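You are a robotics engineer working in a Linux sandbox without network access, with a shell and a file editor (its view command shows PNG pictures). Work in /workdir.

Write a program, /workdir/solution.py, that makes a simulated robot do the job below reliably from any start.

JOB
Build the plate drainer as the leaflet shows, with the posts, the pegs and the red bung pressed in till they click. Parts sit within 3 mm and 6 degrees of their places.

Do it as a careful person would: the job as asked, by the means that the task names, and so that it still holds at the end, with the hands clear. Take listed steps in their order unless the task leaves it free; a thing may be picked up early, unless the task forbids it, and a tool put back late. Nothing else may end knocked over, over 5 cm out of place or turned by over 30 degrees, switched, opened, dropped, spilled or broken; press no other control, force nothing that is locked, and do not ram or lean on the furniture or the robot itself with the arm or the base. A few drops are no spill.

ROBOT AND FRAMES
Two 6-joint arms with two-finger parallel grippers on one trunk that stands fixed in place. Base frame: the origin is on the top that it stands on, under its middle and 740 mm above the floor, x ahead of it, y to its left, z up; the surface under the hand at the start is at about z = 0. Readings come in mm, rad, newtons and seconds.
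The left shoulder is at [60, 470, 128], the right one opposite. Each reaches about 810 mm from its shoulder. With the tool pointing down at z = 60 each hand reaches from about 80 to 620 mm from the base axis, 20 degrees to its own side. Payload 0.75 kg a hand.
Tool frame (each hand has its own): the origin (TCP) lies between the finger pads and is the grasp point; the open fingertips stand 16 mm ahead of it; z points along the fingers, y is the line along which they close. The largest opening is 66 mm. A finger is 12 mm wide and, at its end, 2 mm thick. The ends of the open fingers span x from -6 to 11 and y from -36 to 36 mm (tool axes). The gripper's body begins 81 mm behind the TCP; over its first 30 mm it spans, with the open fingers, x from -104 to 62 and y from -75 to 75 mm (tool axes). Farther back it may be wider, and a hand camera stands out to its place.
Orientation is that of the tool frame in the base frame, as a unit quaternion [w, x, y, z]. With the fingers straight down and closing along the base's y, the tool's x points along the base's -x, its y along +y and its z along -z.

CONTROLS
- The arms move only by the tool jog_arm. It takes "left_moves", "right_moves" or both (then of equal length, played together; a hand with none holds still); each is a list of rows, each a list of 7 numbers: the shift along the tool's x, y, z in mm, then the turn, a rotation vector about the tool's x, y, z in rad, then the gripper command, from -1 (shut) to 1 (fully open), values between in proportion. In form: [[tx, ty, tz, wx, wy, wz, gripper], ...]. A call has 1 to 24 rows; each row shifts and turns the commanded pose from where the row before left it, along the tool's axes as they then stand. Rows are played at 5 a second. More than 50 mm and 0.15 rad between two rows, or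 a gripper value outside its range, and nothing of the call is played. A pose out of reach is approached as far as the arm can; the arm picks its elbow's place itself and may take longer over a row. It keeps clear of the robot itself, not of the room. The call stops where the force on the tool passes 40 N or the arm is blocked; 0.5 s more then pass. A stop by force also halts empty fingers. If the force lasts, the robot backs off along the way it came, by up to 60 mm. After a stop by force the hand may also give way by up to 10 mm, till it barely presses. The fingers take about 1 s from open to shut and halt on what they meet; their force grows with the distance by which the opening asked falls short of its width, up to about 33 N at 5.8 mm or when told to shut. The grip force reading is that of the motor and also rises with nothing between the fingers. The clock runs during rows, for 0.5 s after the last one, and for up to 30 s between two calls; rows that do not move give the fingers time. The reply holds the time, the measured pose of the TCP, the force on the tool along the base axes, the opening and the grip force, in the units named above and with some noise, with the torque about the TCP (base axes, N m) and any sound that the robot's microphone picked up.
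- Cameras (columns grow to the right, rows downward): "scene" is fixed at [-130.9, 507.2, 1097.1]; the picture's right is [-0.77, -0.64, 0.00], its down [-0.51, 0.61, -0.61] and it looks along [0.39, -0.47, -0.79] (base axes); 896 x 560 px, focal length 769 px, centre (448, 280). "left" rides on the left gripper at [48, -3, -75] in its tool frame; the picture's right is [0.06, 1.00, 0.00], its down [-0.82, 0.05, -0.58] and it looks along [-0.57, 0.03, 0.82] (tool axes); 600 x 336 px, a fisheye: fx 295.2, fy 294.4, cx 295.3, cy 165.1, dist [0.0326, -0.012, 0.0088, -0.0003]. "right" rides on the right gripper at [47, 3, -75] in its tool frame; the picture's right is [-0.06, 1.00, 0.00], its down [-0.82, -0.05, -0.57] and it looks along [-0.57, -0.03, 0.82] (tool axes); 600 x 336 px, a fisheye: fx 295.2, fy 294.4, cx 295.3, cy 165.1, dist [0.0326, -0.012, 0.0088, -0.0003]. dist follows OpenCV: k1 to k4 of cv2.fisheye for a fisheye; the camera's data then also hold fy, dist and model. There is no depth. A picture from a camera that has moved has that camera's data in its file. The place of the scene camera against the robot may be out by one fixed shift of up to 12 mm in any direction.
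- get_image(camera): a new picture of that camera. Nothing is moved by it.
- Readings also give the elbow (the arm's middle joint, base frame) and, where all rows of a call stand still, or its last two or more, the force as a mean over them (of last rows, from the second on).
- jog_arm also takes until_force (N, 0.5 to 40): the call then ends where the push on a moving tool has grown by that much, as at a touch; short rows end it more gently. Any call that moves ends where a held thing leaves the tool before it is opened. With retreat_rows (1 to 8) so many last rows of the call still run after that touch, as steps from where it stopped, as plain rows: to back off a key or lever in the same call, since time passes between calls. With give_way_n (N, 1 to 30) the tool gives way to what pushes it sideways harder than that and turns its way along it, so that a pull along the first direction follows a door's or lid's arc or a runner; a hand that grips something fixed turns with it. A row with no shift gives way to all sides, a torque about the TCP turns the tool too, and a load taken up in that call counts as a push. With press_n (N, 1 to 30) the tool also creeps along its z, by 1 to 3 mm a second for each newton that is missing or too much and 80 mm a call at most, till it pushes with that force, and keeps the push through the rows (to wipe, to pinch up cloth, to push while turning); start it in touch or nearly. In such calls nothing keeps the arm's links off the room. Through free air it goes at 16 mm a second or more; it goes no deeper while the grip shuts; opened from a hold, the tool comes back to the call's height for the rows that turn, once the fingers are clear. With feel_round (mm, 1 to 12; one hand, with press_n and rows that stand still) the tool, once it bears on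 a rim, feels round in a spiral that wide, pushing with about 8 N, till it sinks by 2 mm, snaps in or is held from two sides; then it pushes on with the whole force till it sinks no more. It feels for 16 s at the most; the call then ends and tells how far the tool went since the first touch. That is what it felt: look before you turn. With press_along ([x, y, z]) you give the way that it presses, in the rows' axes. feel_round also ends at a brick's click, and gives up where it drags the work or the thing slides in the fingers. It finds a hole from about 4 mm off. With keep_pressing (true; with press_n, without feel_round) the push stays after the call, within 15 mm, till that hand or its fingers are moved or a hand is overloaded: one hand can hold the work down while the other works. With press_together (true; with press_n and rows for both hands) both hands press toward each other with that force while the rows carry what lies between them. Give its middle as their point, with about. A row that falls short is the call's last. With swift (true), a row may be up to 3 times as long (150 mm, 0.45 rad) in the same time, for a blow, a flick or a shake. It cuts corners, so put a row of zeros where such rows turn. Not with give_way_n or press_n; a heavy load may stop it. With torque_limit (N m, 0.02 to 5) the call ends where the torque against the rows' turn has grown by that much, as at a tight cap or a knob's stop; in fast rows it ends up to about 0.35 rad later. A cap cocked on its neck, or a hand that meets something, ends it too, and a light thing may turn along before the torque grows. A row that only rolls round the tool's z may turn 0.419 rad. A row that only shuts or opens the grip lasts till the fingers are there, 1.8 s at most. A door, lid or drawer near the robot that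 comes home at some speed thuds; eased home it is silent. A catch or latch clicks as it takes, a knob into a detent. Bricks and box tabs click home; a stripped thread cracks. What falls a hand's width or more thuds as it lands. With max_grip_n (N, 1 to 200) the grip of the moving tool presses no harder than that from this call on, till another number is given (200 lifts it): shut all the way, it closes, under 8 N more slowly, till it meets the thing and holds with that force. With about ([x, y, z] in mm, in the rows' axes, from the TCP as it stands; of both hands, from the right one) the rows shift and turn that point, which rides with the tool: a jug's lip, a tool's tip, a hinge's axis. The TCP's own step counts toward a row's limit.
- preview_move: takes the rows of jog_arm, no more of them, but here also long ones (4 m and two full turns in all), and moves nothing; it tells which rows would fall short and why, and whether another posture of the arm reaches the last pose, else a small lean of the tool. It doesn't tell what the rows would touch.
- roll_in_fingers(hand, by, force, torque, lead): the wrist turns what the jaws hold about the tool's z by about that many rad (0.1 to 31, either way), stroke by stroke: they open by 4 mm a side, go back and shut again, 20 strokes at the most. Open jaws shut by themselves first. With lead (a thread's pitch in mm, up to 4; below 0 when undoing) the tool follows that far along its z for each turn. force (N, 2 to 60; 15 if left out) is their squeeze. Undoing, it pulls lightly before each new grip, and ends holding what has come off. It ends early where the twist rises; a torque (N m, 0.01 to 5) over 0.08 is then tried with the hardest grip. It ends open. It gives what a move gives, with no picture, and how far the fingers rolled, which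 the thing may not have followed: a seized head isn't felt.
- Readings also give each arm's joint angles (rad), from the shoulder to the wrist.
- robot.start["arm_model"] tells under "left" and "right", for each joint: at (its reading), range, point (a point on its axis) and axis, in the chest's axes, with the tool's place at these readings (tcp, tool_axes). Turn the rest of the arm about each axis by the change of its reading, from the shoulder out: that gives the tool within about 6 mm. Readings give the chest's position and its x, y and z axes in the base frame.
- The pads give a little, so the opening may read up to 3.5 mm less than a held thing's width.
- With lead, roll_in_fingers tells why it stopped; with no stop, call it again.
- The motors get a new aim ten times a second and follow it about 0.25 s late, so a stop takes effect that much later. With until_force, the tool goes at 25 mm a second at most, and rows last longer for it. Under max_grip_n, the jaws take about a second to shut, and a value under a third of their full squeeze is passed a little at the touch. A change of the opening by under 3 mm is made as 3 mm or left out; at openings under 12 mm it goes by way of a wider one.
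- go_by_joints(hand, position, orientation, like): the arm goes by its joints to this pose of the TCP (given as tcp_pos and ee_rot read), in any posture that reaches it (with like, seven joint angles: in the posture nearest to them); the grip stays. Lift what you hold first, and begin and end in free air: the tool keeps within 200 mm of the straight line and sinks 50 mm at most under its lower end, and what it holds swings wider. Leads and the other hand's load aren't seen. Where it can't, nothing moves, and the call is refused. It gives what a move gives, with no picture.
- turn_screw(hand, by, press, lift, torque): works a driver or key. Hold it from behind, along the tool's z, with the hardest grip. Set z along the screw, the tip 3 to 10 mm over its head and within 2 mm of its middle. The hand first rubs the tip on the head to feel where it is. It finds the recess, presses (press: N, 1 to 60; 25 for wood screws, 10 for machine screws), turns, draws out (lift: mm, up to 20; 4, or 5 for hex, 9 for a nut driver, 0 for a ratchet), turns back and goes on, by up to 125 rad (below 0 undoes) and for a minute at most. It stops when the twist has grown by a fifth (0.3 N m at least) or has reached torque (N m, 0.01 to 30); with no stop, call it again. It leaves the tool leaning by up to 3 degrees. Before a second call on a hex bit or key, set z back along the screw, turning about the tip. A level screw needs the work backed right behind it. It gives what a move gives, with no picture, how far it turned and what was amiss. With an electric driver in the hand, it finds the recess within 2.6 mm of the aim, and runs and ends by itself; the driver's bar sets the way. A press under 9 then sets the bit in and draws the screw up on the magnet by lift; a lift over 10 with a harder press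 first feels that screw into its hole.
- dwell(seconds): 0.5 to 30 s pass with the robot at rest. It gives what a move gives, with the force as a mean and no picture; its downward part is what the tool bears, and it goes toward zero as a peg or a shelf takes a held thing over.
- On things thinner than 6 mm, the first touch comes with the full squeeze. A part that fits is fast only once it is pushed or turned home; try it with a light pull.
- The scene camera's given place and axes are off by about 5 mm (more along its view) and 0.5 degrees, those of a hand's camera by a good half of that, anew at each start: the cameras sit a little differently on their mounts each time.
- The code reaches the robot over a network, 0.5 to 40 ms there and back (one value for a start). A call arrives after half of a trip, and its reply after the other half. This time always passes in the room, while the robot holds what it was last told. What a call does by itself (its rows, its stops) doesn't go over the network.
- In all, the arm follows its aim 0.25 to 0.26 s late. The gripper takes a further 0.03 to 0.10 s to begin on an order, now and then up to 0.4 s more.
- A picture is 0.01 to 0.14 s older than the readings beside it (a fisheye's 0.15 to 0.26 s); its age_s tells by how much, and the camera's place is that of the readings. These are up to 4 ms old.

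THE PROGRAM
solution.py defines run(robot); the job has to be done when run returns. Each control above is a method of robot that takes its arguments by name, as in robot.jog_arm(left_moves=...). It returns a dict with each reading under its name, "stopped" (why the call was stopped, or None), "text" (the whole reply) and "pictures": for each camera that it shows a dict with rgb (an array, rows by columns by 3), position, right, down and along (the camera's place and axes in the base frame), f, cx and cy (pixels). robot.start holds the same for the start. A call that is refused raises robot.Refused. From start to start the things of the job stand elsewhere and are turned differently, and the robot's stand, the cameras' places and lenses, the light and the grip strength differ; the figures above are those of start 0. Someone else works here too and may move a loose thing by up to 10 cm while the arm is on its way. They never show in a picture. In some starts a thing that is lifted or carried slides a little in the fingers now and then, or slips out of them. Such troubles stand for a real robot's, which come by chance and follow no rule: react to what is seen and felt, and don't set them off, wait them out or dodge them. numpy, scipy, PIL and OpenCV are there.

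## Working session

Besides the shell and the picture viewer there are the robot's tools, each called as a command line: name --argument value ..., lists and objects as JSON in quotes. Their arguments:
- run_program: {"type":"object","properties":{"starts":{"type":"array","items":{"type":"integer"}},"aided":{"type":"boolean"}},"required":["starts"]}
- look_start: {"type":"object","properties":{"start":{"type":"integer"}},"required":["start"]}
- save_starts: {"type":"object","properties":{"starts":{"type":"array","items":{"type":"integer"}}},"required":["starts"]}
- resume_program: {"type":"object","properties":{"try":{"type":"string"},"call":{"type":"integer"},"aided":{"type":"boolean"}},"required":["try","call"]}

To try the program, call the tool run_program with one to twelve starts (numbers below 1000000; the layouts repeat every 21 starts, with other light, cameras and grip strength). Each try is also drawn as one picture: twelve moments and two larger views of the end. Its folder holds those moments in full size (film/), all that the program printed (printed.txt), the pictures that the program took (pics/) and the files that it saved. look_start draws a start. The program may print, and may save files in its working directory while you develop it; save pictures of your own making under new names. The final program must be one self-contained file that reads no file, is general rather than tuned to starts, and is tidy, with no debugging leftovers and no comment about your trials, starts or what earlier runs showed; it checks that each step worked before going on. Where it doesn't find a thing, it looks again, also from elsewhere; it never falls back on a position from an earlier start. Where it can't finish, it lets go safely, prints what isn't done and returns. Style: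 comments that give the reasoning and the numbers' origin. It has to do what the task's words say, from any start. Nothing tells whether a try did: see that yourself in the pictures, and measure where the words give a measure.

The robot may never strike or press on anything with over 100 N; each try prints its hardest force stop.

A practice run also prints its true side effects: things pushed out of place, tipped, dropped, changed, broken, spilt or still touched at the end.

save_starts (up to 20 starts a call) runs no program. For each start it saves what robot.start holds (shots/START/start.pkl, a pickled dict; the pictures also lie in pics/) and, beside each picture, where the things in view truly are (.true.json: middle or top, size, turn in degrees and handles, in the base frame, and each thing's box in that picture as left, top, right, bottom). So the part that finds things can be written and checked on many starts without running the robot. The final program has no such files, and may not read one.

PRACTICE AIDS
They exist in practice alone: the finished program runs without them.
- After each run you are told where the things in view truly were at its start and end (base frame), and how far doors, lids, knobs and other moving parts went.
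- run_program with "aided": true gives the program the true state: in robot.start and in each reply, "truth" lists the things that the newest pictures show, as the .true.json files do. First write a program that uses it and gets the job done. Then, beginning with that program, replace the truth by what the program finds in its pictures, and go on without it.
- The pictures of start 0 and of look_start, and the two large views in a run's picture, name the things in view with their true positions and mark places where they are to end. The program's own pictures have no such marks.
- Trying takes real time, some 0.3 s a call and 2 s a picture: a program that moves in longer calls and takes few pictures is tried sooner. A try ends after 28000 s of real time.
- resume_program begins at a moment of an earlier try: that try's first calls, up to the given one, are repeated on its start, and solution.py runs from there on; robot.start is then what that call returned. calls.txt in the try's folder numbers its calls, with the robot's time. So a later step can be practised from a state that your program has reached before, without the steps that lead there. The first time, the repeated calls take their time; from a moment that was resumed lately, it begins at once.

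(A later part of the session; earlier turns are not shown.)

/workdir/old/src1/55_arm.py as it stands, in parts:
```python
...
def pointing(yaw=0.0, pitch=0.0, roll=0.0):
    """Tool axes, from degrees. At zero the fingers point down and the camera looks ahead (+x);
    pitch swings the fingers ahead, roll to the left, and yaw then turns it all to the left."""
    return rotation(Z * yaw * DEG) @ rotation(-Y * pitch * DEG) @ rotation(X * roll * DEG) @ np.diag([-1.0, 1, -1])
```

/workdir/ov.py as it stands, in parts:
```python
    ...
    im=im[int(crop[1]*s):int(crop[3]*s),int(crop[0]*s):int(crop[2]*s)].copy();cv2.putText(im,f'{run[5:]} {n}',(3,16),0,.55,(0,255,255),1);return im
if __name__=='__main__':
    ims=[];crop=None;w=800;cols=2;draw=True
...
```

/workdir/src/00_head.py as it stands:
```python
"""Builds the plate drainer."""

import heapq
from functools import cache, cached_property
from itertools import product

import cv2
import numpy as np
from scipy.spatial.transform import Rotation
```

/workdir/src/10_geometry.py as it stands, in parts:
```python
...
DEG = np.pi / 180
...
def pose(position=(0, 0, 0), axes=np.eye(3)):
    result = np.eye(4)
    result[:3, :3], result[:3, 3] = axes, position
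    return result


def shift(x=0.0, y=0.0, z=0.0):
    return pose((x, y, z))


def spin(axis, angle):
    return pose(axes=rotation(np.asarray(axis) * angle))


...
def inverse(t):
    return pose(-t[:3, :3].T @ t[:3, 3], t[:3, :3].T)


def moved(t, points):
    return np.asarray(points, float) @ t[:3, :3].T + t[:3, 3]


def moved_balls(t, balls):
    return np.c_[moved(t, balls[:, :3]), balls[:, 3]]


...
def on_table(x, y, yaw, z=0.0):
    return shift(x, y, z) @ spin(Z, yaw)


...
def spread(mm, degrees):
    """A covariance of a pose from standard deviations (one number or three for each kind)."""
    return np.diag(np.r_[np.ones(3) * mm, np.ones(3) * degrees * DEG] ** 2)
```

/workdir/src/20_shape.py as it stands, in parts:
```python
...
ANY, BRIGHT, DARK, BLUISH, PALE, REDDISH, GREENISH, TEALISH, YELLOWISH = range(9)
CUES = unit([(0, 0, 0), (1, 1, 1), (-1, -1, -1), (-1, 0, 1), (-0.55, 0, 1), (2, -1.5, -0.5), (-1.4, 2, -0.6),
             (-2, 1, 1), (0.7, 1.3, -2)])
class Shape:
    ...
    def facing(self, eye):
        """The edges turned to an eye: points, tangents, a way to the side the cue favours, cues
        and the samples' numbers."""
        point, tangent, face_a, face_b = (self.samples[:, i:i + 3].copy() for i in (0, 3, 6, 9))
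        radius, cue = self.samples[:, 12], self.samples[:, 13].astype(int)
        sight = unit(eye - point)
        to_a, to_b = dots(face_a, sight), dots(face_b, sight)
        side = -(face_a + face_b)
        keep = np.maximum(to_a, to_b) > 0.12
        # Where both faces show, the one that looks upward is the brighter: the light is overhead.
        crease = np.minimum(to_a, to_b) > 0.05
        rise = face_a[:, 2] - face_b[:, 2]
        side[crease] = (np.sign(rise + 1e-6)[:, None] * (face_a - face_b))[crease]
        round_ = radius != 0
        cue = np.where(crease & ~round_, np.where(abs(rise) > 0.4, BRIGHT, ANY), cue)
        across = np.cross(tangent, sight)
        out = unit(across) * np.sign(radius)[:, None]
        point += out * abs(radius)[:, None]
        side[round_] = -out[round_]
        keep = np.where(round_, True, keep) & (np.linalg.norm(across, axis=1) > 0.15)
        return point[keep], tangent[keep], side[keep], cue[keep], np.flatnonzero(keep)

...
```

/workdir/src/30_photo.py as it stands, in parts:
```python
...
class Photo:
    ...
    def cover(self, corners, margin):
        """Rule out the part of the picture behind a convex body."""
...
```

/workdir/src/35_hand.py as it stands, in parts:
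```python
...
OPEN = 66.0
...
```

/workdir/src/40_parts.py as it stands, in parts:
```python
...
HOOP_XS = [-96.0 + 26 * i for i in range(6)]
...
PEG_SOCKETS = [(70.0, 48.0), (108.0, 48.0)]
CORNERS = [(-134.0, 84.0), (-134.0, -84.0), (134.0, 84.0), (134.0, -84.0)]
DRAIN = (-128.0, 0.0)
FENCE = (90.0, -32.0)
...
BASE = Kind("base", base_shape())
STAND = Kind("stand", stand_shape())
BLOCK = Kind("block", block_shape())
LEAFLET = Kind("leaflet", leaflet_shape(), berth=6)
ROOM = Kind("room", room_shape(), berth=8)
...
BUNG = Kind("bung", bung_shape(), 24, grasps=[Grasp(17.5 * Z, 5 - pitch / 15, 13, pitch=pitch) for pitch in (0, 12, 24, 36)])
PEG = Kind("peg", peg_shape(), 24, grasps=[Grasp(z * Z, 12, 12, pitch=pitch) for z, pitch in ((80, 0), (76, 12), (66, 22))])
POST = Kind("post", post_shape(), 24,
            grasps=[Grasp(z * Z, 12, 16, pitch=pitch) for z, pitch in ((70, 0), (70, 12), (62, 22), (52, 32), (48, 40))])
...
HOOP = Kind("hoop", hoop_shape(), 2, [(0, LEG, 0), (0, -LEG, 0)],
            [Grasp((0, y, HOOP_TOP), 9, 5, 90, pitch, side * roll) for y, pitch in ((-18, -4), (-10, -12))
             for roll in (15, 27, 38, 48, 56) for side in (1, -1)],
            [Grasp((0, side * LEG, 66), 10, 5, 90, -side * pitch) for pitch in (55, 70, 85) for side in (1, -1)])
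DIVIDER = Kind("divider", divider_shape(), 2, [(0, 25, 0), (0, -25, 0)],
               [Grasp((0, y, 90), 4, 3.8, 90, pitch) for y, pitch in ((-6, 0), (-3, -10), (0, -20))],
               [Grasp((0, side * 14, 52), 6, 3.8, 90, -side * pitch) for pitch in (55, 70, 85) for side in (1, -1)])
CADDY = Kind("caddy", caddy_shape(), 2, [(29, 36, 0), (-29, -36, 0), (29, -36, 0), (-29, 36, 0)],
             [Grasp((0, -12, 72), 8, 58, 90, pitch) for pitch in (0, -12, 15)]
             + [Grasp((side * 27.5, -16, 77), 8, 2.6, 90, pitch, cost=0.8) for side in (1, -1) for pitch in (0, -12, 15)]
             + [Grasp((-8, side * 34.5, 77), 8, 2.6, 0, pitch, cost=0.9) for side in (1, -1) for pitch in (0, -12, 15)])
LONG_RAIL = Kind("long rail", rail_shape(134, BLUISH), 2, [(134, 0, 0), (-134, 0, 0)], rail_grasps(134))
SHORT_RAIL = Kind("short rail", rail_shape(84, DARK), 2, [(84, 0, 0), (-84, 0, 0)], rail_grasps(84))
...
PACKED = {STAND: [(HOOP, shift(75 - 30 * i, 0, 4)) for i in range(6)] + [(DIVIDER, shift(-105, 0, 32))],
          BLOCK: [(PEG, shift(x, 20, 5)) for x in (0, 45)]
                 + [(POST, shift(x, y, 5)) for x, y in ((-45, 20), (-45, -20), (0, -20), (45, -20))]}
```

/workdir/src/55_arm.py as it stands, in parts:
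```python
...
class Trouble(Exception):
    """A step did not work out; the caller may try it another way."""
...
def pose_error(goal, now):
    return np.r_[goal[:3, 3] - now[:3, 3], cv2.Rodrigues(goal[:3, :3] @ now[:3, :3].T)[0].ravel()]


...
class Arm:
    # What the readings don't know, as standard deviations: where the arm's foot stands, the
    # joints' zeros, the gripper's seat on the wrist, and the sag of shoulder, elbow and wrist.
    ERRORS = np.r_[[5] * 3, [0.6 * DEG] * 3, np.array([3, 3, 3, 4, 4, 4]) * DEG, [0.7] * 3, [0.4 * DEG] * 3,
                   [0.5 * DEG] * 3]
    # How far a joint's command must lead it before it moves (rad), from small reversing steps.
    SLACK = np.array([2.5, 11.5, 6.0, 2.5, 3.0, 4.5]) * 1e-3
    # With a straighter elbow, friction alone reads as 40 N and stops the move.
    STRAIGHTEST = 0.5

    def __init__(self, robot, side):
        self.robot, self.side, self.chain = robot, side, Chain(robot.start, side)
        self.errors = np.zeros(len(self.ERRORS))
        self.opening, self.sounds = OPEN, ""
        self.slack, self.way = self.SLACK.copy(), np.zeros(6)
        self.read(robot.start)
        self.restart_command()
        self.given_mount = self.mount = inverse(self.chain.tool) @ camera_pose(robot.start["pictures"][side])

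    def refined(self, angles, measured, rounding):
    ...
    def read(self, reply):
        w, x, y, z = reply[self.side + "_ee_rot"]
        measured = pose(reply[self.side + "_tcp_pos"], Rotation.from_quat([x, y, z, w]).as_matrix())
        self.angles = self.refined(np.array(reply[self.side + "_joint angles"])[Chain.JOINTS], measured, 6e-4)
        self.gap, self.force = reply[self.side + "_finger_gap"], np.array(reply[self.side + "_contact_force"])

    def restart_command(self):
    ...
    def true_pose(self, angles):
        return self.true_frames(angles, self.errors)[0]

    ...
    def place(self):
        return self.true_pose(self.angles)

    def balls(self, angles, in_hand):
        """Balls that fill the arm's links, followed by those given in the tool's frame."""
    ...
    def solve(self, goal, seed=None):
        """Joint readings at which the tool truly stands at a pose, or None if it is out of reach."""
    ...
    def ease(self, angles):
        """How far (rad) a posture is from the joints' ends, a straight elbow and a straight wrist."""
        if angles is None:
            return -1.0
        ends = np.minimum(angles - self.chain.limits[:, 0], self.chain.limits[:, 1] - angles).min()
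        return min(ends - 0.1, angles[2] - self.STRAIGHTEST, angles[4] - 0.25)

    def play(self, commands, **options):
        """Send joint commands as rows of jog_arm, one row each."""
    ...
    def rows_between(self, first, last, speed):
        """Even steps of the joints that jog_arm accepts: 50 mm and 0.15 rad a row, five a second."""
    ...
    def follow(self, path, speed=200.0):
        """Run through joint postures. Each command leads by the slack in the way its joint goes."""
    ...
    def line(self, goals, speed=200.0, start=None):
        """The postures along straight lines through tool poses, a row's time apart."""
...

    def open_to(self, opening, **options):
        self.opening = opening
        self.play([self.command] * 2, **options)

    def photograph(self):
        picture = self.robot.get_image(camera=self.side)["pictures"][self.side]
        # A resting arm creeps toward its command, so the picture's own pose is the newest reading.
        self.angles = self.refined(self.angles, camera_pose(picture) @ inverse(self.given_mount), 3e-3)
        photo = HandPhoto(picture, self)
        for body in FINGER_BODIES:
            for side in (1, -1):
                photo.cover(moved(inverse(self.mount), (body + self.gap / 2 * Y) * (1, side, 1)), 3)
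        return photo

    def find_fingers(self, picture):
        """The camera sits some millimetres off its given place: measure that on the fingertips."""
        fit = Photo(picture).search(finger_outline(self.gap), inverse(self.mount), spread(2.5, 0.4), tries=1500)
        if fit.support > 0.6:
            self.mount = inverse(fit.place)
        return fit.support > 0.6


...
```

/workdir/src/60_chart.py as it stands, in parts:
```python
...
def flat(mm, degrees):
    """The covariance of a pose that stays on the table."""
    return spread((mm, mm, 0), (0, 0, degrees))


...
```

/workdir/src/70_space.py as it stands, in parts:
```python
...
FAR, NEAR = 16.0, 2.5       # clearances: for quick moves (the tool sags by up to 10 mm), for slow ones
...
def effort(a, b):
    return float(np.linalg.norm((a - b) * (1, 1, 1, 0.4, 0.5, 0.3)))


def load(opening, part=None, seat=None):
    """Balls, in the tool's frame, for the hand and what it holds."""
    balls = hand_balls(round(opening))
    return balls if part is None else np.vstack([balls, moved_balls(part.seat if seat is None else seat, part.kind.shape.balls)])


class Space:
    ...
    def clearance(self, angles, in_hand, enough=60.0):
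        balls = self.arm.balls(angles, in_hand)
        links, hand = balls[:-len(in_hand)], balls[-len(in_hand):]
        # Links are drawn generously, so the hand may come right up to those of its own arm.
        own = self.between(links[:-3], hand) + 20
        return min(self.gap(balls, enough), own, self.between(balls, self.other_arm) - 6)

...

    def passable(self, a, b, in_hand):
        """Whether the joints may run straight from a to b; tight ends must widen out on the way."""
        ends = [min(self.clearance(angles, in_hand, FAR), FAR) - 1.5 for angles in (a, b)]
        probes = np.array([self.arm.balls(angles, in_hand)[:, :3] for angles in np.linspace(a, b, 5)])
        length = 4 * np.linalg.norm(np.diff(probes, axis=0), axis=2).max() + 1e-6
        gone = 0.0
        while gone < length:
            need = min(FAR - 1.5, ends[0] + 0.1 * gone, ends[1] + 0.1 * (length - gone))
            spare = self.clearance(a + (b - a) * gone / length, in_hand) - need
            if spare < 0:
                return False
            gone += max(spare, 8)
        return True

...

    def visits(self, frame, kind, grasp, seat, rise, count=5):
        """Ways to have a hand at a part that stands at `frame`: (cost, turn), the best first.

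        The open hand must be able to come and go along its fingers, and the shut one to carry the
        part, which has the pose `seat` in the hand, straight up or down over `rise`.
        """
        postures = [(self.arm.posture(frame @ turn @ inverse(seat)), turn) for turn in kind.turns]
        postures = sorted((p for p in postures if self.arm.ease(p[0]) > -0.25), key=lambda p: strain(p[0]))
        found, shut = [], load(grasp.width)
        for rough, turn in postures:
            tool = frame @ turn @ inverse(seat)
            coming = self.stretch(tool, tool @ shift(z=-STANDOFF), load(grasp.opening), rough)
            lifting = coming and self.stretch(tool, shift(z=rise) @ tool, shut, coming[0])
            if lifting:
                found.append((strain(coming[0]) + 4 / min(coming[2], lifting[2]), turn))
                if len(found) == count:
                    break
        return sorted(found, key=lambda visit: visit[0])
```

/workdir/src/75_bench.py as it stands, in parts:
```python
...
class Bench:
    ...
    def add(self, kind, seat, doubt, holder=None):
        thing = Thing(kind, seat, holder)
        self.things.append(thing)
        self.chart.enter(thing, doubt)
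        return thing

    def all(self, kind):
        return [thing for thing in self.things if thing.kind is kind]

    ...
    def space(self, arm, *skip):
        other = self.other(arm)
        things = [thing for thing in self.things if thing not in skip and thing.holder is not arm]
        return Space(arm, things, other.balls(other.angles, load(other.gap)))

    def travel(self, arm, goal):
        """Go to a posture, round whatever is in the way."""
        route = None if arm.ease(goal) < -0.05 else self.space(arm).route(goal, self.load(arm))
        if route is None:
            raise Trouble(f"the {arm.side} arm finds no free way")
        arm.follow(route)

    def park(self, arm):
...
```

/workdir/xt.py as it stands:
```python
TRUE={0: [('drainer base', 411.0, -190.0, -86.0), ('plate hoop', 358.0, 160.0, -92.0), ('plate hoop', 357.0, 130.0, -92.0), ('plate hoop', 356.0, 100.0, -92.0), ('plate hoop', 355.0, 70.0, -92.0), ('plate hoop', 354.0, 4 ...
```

View /workdir/v/a.png

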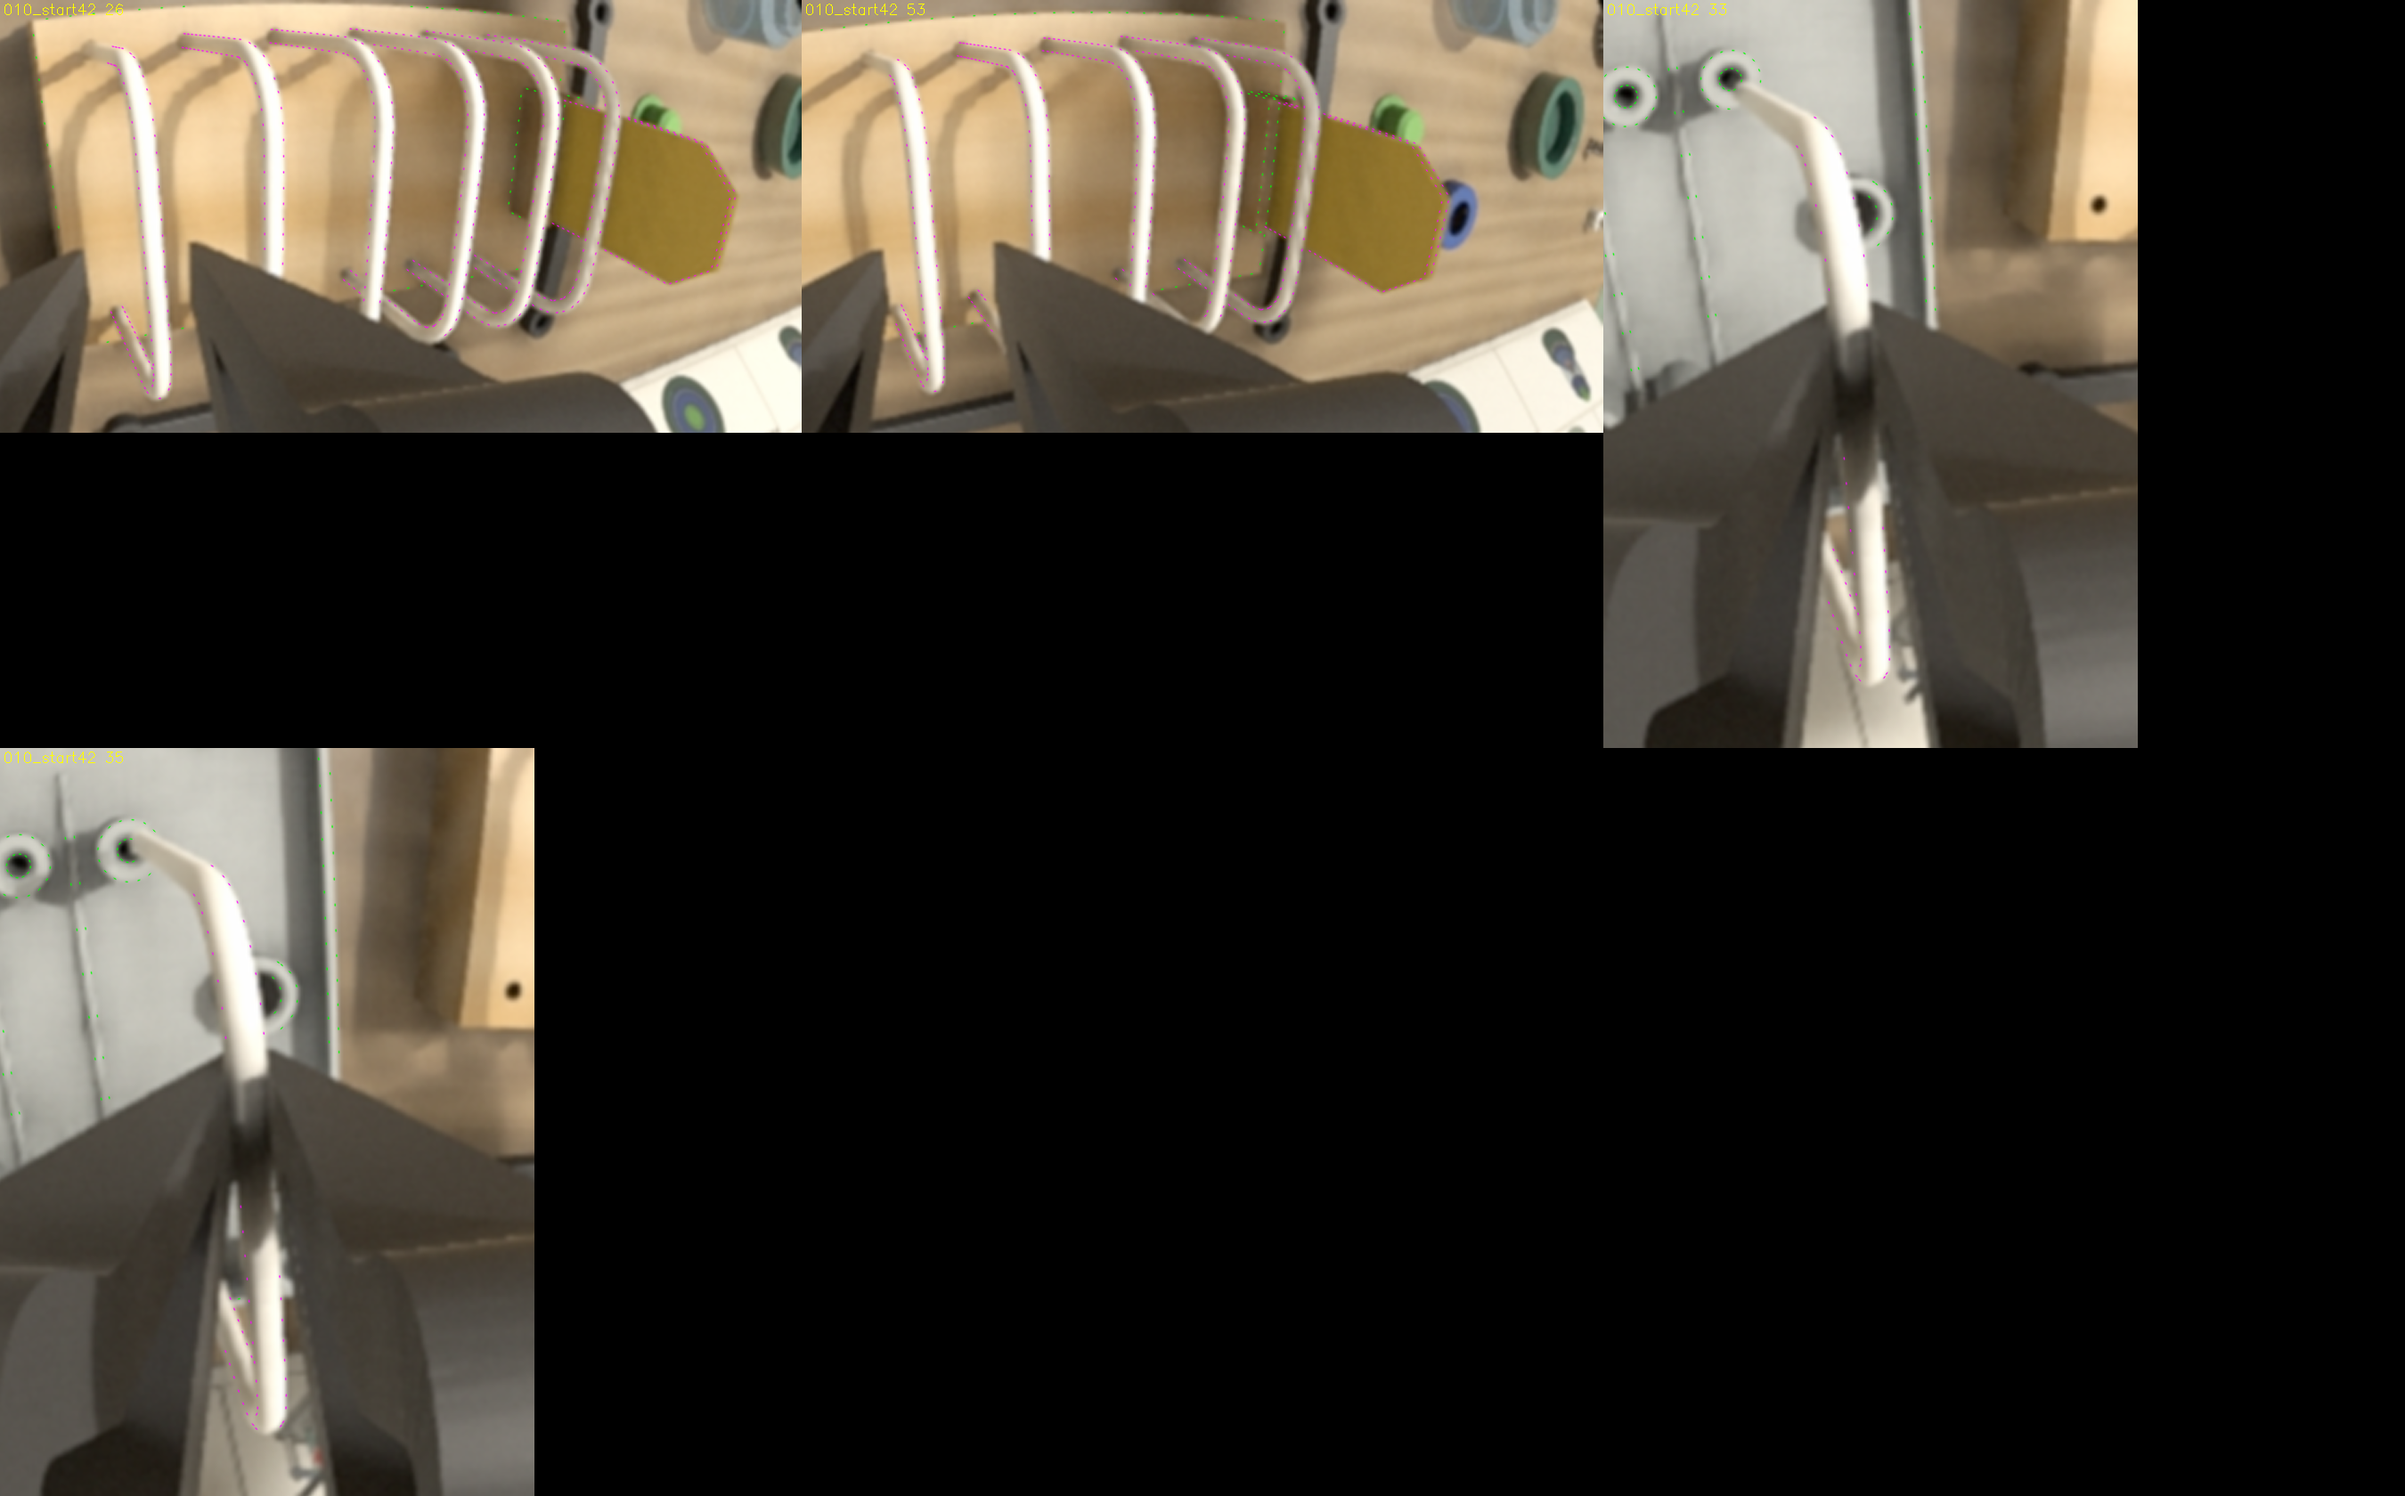

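```bash
cd /workdir && python3 - <<'E'
import re
def sub(f,a,b):
    s=open(f).read();assert s.count(a)==1,(f,a,s.count(a));open(f,'w').write(s.replace(a,b))
sub('src/00_head.py','import heapq\n','import copy\nimport heapq\n')
sub('src/00_head.py','from itertools import product','from itertools import islice, product')
sub('src/20_shape.py','(-0.55, 0, 1)','(-0.25, 0, 1)')
sub('src/20_shape.py','np.linalg.norm(across, axis=1) > 0.15','np.linalg.norm(across, axis=1) > 0.07')
sub('src/55_arm.py','''    STRAIGHTEST = 0.5
''','''    STRAIGHTEST = 0.5
    # Torque (N mm) for each rad that a joint lags, from pressing on the table.
    STIFFNESS = np.array([260, 260, 260, 40, 40, 40]) * 1e3
''')
sub('src/55_arm.py','''        self.gap, self.force = reply[self.side + "_finger_gap"], np.array(reply[self.side + "_contact_force"])
''','''        self.gap = reply[self.side + "_finger_gap"]
        self.push = reply.get(self.side + "_mean force", reply[self.side + "_contact_force"])[2]
''')
sub('src/55_arm.py','''    def open_to(self, opening, **options):''','''    def bear_down(self, reference, more):
        """Push down harder by so many newtons, with the tool kept over a reference pose.

        Merely aiming deeper would swing the tool forward, since the wrist follows its command
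        while shoulder and elbow lag. So each joint is led by the torque that it has to add.
        """
        slopes, astray = self.chain.slopes(self.angles)[1], pose_error(reference, self.place) * (1, 1, 0, 1, 1, 1)
        command = self.command + 0.5 * np.linalg.solve(slopes, astray) - more * slopes[2] / self.STIFFNESS
        self.play(self.rows_between(self.command, command, 40) + [command] * 2)

    def open_to(self, opening, **options):''')
sub('src/55_arm.py','''                photo.cover(moved(inverse(self.mount), (body + self.gap / 2 * Y) * (1, side, 1)), 3)
        return photo
''','''                photo.cover(moved(inverse(self.mount), (body + self.gap / 2 * Y) * (1, side, 1)), 3)
        self.last_photo = photo
        return photo

    def imagine(self, angles):
        """A stand-in for the picture that another posture would give: same lens, same fingers."""
        photo = copy.copy(self.last_photo)
        photo.angles = angles
        return photo
''')
sub('src/55_arm.py','self.opening, self.sounds = OPEN, ""','self.opening, self.sounds, self.last_photo = OPEN, "", None')
s=open('src/70_space.py').read()
a=s.index('    def passable');b=s.index('    def visits')
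s=s[:a]+'''    def passable(self, a, b, in_hand, want):
        """Whether the joints may run straight from a to b; tight ends must widen out on the way."""
        def room(angles):
            # Small things on the table aren't charted, so the hand stays over them between its ends.
            hand = moved_balls(self.arm.true_pose(angles), in_hand)
            return min(self.clearance(angles, in_hand), (hand[:, 2] - hand[:, 3]).min() - 25)

        ends = [room(angles) - 1.5 for angles in (a, b)]
        probes = np.array([self.arm.balls(angles, in_hand)[:, :3] for angles in np.linspace(a, b, 5)])
        length = 4 * np.linalg.norm(np.diff(probes, axis=0), axis=2).max() + 1e-6
        gone = 0.0
        while gone < length:
            need = min(want - 1.5, ends[0] + 0.1 * gone, ends[1] + 0.1 * (length - gone))
            spare = room(a + (b - a) * gone / length) - need
            if spare < 0:
                return False
            gone += max(spare, 8)
        return True

    def route(self, goal, in_hand, want):
        """The cheapest way to a posture over a few higher or drawn-in ones, or None."""
        start, arm = self.arm.angles, self.arm
        if self.passable(start, goal, in_hand, want):
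            return [goal]
        anchors = [start, goal, (start + goal) / 2]
        vias = [arm.solve(shift(z=rise) @ arm.true_pose(q), q) for q in anchors for rise in (50, 110, 170)]
        vias += [q - np.array([0, lean, 0, 0, 0, 0]) for q in anchors for lean in (0.15, 0.35)]
        random = np.random.default_rng(0)
        for _ in range(3):
            nodes = [start, goal] + [q for q in vias if arm.ease(q) > 0 and self.clearance(q, in_hand, want) >= want]
            queue, reached = [(0.0, 0.0, [0])], set()
            while queue:
                _, cost, path = heapq.heappop(queue)
                leg = [nodes[i] for i in path[-2:]]
                if path[-1] in reached or (len(leg) == 2 and not self.passable(*leg, in_hand, want)):
                    continue
                if path[-1] == 1:
                    return [nodes[i] for i in path[1:]]
                reached.add(path[-1])
                for i in set(range(len(nodes))) - reached:
                    further = cost + effort(nodes[path[-1]], nodes[i]) + 0.05
                    heapq.heappush(queue, (further + effort(nodes[i], goal), further, path + [i]))
            vias += [start + (goal - start) * random.uniform(-0.2, 1.2, 6) + random.normal((0, -0.2, 0, 0, 0, 0), 0.25)
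                     for _ in range(20)]
        return None

'''+s[b:]
open('src/70_space.py','w').write(s)
sub('src/75_bench.py','''        route = None if arm.ease(goal) < -0.05 else self.space(arm).route(goal, self.load(arm))
        if route is None:
            raise Trouble(f"the {arm.side} arm finds no free way")
        arm.follow(route)
''','''        for want, speed in ((FAR, 200), (FAR / 2, 60)) if arm.ease(goal) > -0.09 else ():
            route = self.space(arm).route(goal, self.load(arm), want)
            if route:
                return arm.follow(route, speed)
        raise Trouble(f"the {arm.side} arm finds no free way")
''')
E
cat > t9.py <<'E'
"""Offline feasibility of grasps over all layouts."""
from dv import *
exec(open('xt.py').read())
class R0:
    def __init__(s,n):s.start=pickle.load(open(f'/workdir/shots/{n}/start.pkl','rb'))
def scene(n,cls=None):
    B=(cls or Bench)(R0(n));T={}
    for name,x,y,yaw in TRUE[n]:T.setdefault(name,[]).append(on_table(x,y,yaw*DEG))
    ymin=min(t[1,3] for v in T.values() for t in v)
    B.add(ROOM,on_table(730,min(-570,ymin-35),0),flat(10,1));B.add(LEAFLET,on_table(T['drainer base'][0][0,3]+138,T['drainer base'][0][1,3]+15,0),flat(10,1))
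    base=B.add(BASE,T['drainer base'][0],flat(1,.3))
    h=T['plate hoop'];c=np.mean([t[:3,3] for t in h],0)
    stand=B.add(STAND,pose(c,h[0][:3,:3]),flat(5,1.5));block=B.add(BLOCK,T['corner post'][0]@shift(45,20),flat(5,2))
    for H in(stand,block):
        for k,s in PACKED[H.kind]:B.add(k,s,spread(.2,.3),H)
    for name,k in(('spoon caddy',CADDY),('drain bung',BUNG),('long rail',LONG_RAIL),('short rail',SHORT_RAIL)):
        for t in T.get(name,[]):B.add(k,t,flat(5,2))
    for a,s in((B.left,1),(B.right,-1)):a.angles=a.solve(pose((290,s*370,270),pointing(-s*25)))
    return B,base
def holds(B,arm,part,place,rise,grasps):
    sp=B.space(arm,part);out={}
    for g in grasps:
        v=sp.visits(place,part.kind,g,inverse(g.tool),rise,2)
        if v:out[g]=v[0][0]
    return out
if __name__=='__main__':
  for n in map(int,sys.argv[1:]):
    B,base=scene(n);t0=time.time();line=[]
    seats=[(BUNG,shift(*DRAIN,9),7)]+[(HOOP,shift(x,0,8),24) for x in HOOP_XS]+[(PEG,shift(*p,8),18) for p in PEG_SOCKETS]+[(CADDY,shift(*FENCE,6),16),(DIVIDER,shift(*FENCE,9)@spin(Z,np.pi/2),82)]+[(POST,shift(*p,10),18) for p in CORNERS]+[(LONG_RAIL,shift(0,y,98),22) for y in(84,-84)]+[(SHORT_RAIL,shift(x,0,108)@spin(Z,np.pi/2),12) for x in(-134,134)]
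    for k,s,d in seats:
        ps=[p for p in B.all(k) if p.holder is not base]
        if not ps:line.append(k.name[:4]+'?');continue
        p=ps[0];gs=list(k.grasps);rise=48 if p.holder else 20
        fin=holds(B,B.right,p,base.place@s,d+20,gs);src=holds(B,B.right,p,p.place,rise,fin)
        if src:g=min(src,key=lambda g:g.cost+fin[g]+src[g]/2);line.append(f'{k.name[:4]}{gs.index(g)}')
        else:line.append(k.name[:4].upper()+f'({len(fin)},L{len(holds(B,B.left,p,p.place,rise,gs))},R{len(holds(B,B.right,p,p.place,rise,gs))})')
        p.holder,p.seat=base,s
    print(n,' '.join(line),round(time.time()-t0))
E
(python3 t9.py 0 1 2 3 4 5 6 7 8 9 > /tmp/a.txt & python3 t9.py 10 11 12 13 14 15 16 17 18 19 > /tmp/b.txt; wait; cat /tmp/a.txt /tmp/b.txt)
```

```text
0 BUNG(4,L2,R0) hoop0 hoop0 hoop2 hoop2 hoop4 hoop6 peg0 peg0 cadd0 DIVI(3,L3,R0) post1 post0 post0 post0 long0 long4 SHOR(30,L30,R0) SHOR(22,L30,R0) 17
1 BUNG(4,L3,R0) hoop1 hoop0 hoop0 hoop2 hoop4 hoop4 peg0 peg0 cadd0 DIVI(3,L3,R0) post1 post0 post0 post0 long0 LONG(30,L0,R0) shor0 SHOR(29,L24,R0) 16
2 bung0 hoop0 hoop11 hoop2 hoop4 hoop6 hoop8 peg0 peg2 cadd9 DIVI(3,L3,R0) post1 post0 post0 post2 long1 long0 SHOR(29,L30,R0) SHOR(23,L30,R0) 16
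3 bung0 hoop1 hoop0 hoop2 hoop4 hoop4 hoop6 peg0 peg0 cadd0 DIVI(3,L3,R0) post1 post0 post0 post0 long0 long0 SHOR(30,L30,R0) SHOR(22,L16,R0) 15
4 bung0 hoop1 hoop0 hoop11 hoop2 hoop4 hoop6 peg0 peg0 cadd0 DIVI(3,L3,R0) post2 post0 post0 post0 long4 LONG(30,L0,R0) shor21 SHOR(24,L0,R0) 13
5 bung0 hoop1 hoop2 hoop4 hoop4 hoop6 hoop8 peg0 peg0 cadd0 DIVI(3,L3,R0) post1 post0 post0 post0 long4 long4 SHOR(26,L30,R0) SHOR(23,L30,R0) 17
6 bung0 hoop11 hoop4 hoop6 hoop6 hoop8 HOOP(16,L7,R0) peg1 peg0 cadd0 DIVI(3,L3,R0) post1 post2 post2 post1 long4 long4 SHOR(30,L30,R0) SHOR(21,L19,R0) 16
7 bung0 hoop0 hoop0 hoop2 hoop4 hoop4 hoop6 peg0 peg0 cadd9 DIVI(3,L3,R0) post1 post0 post0 post0 long1 long4 shor9 SHOR(23,L30,R0) 14
8 BUNG(4,L4,R0) hoop1 hoop0 hoop11 hoop2 hoop4 hoop6 peg0 peg0 cadd9 DIVI(3,L3,R0) post1 post2 post1 post0 long1 long0 SHOR(30,L30,R0) SHOR(20,L19,R0) 16
9 BUNG(4,L4,R0) hoop1 hoop1 hoop2 hoop2 hoop4 hoop6 peg0 peg2 cadd0 DIVI(3,L3,R0) post2 post0 post0 post3 long0 long0 shor21 SHOR(23,L0,R0) 14
10 BUNG(4,L4,R0) hoop0 hoop0 hoop0 hoop11 hoop2 hoop4 peg0 peg0 cadd0 DIVI(3,L3,R0) post1 post0 post0 post0 long12 long2 SHOR(30,L30,R0) SHOR(19,L0,R0) 17
11 bung1 hoop0 hoop0 hoop0 hoop2 hoop4 hoop4 peg0 PEG(3,L0,R0) cadd0 DIVI(3,L3,R0) post1 post0 post0 post3 long0 long1 SHOR(30,L30,R0) SHOR(20,L30,R0) 17
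12 bung2 hoop0 hoop0 hoop11 hoop2 hoop4 hoop6 peg0 peg0 cadd0 DIVI(3,L3,R0) post1 post0 post0 post0 long4 long4 shor3 SHOR(19,L0,R0) 14
13 BUNG(4,L4,R0) hoop0 hoop0 hoop2 hoop4 hoop4 hoop6 peg0 peg0 cadd0 DIVI(3,L3,R0) post2 post0 post0 post0 long0 long4 SHOR(29,L30,R0) SHOR(22,L14,R0) 15
14 bung1 hoop0 hoop11 hoop2 hoop4 hoop6 hoop8 peg0 PEG(3,L0,R0) cadd0 DIVI(3,L3,R0) post2 post0 post0 post0 long0 long5 shor3 SHOR(23,L30,R0) 13
15 BUNG(4,L4,R0) hoop0 hoop0 hoop2 hoop4 hoop4 hoop6 peg0 peg0 CADD(15,L0,R0) DIVI(3,L3,R0) post2 post0 post0 post0 long2 long4 SHOR(22,L30,R0) SHOR(25,L9,R0) 13
16 bung2 hoop0 hoop0 hoop2 hoop4 hoop4 hoop6 peg0 peg2 cadd10 DIVI(3,L3,R0) post1 post0 post0 post2 long0 long0 SHOR(30,L30,R0) SHOR(20,L0,R0) 16
17 bung1 hoop1 hoop0 hoop2 hoop4 hoop4 hoop6 peg0 peg0 cadd0 DIVI(3,L3,R0) post1 post0 post0 post0 long4 long1 SHOR(29,L30,R0) SHOR(21,L13,R0) 14
18 bung1 hoop1 hoop0 hoop0 hoop0 hoop2 hoop2 peg0 PEG(3,L0,R0) CADD(15,L0,R0) DIVI(3,L3,R0) post0 post0 post3 POST(5,L0,R0) long0 long4 shor2 SHOR(22,L26,R0) 17
19 bung3 hoop0 hoop11 hoop2 hoop4 hoop6 hoop8 peg0 peg0 cadd0 DIVI(3,L3,R0) post1 post0 post0 post0 long0 long4 SHOR(30,L19,R0) SHOR(22,L30,R0) 16
```

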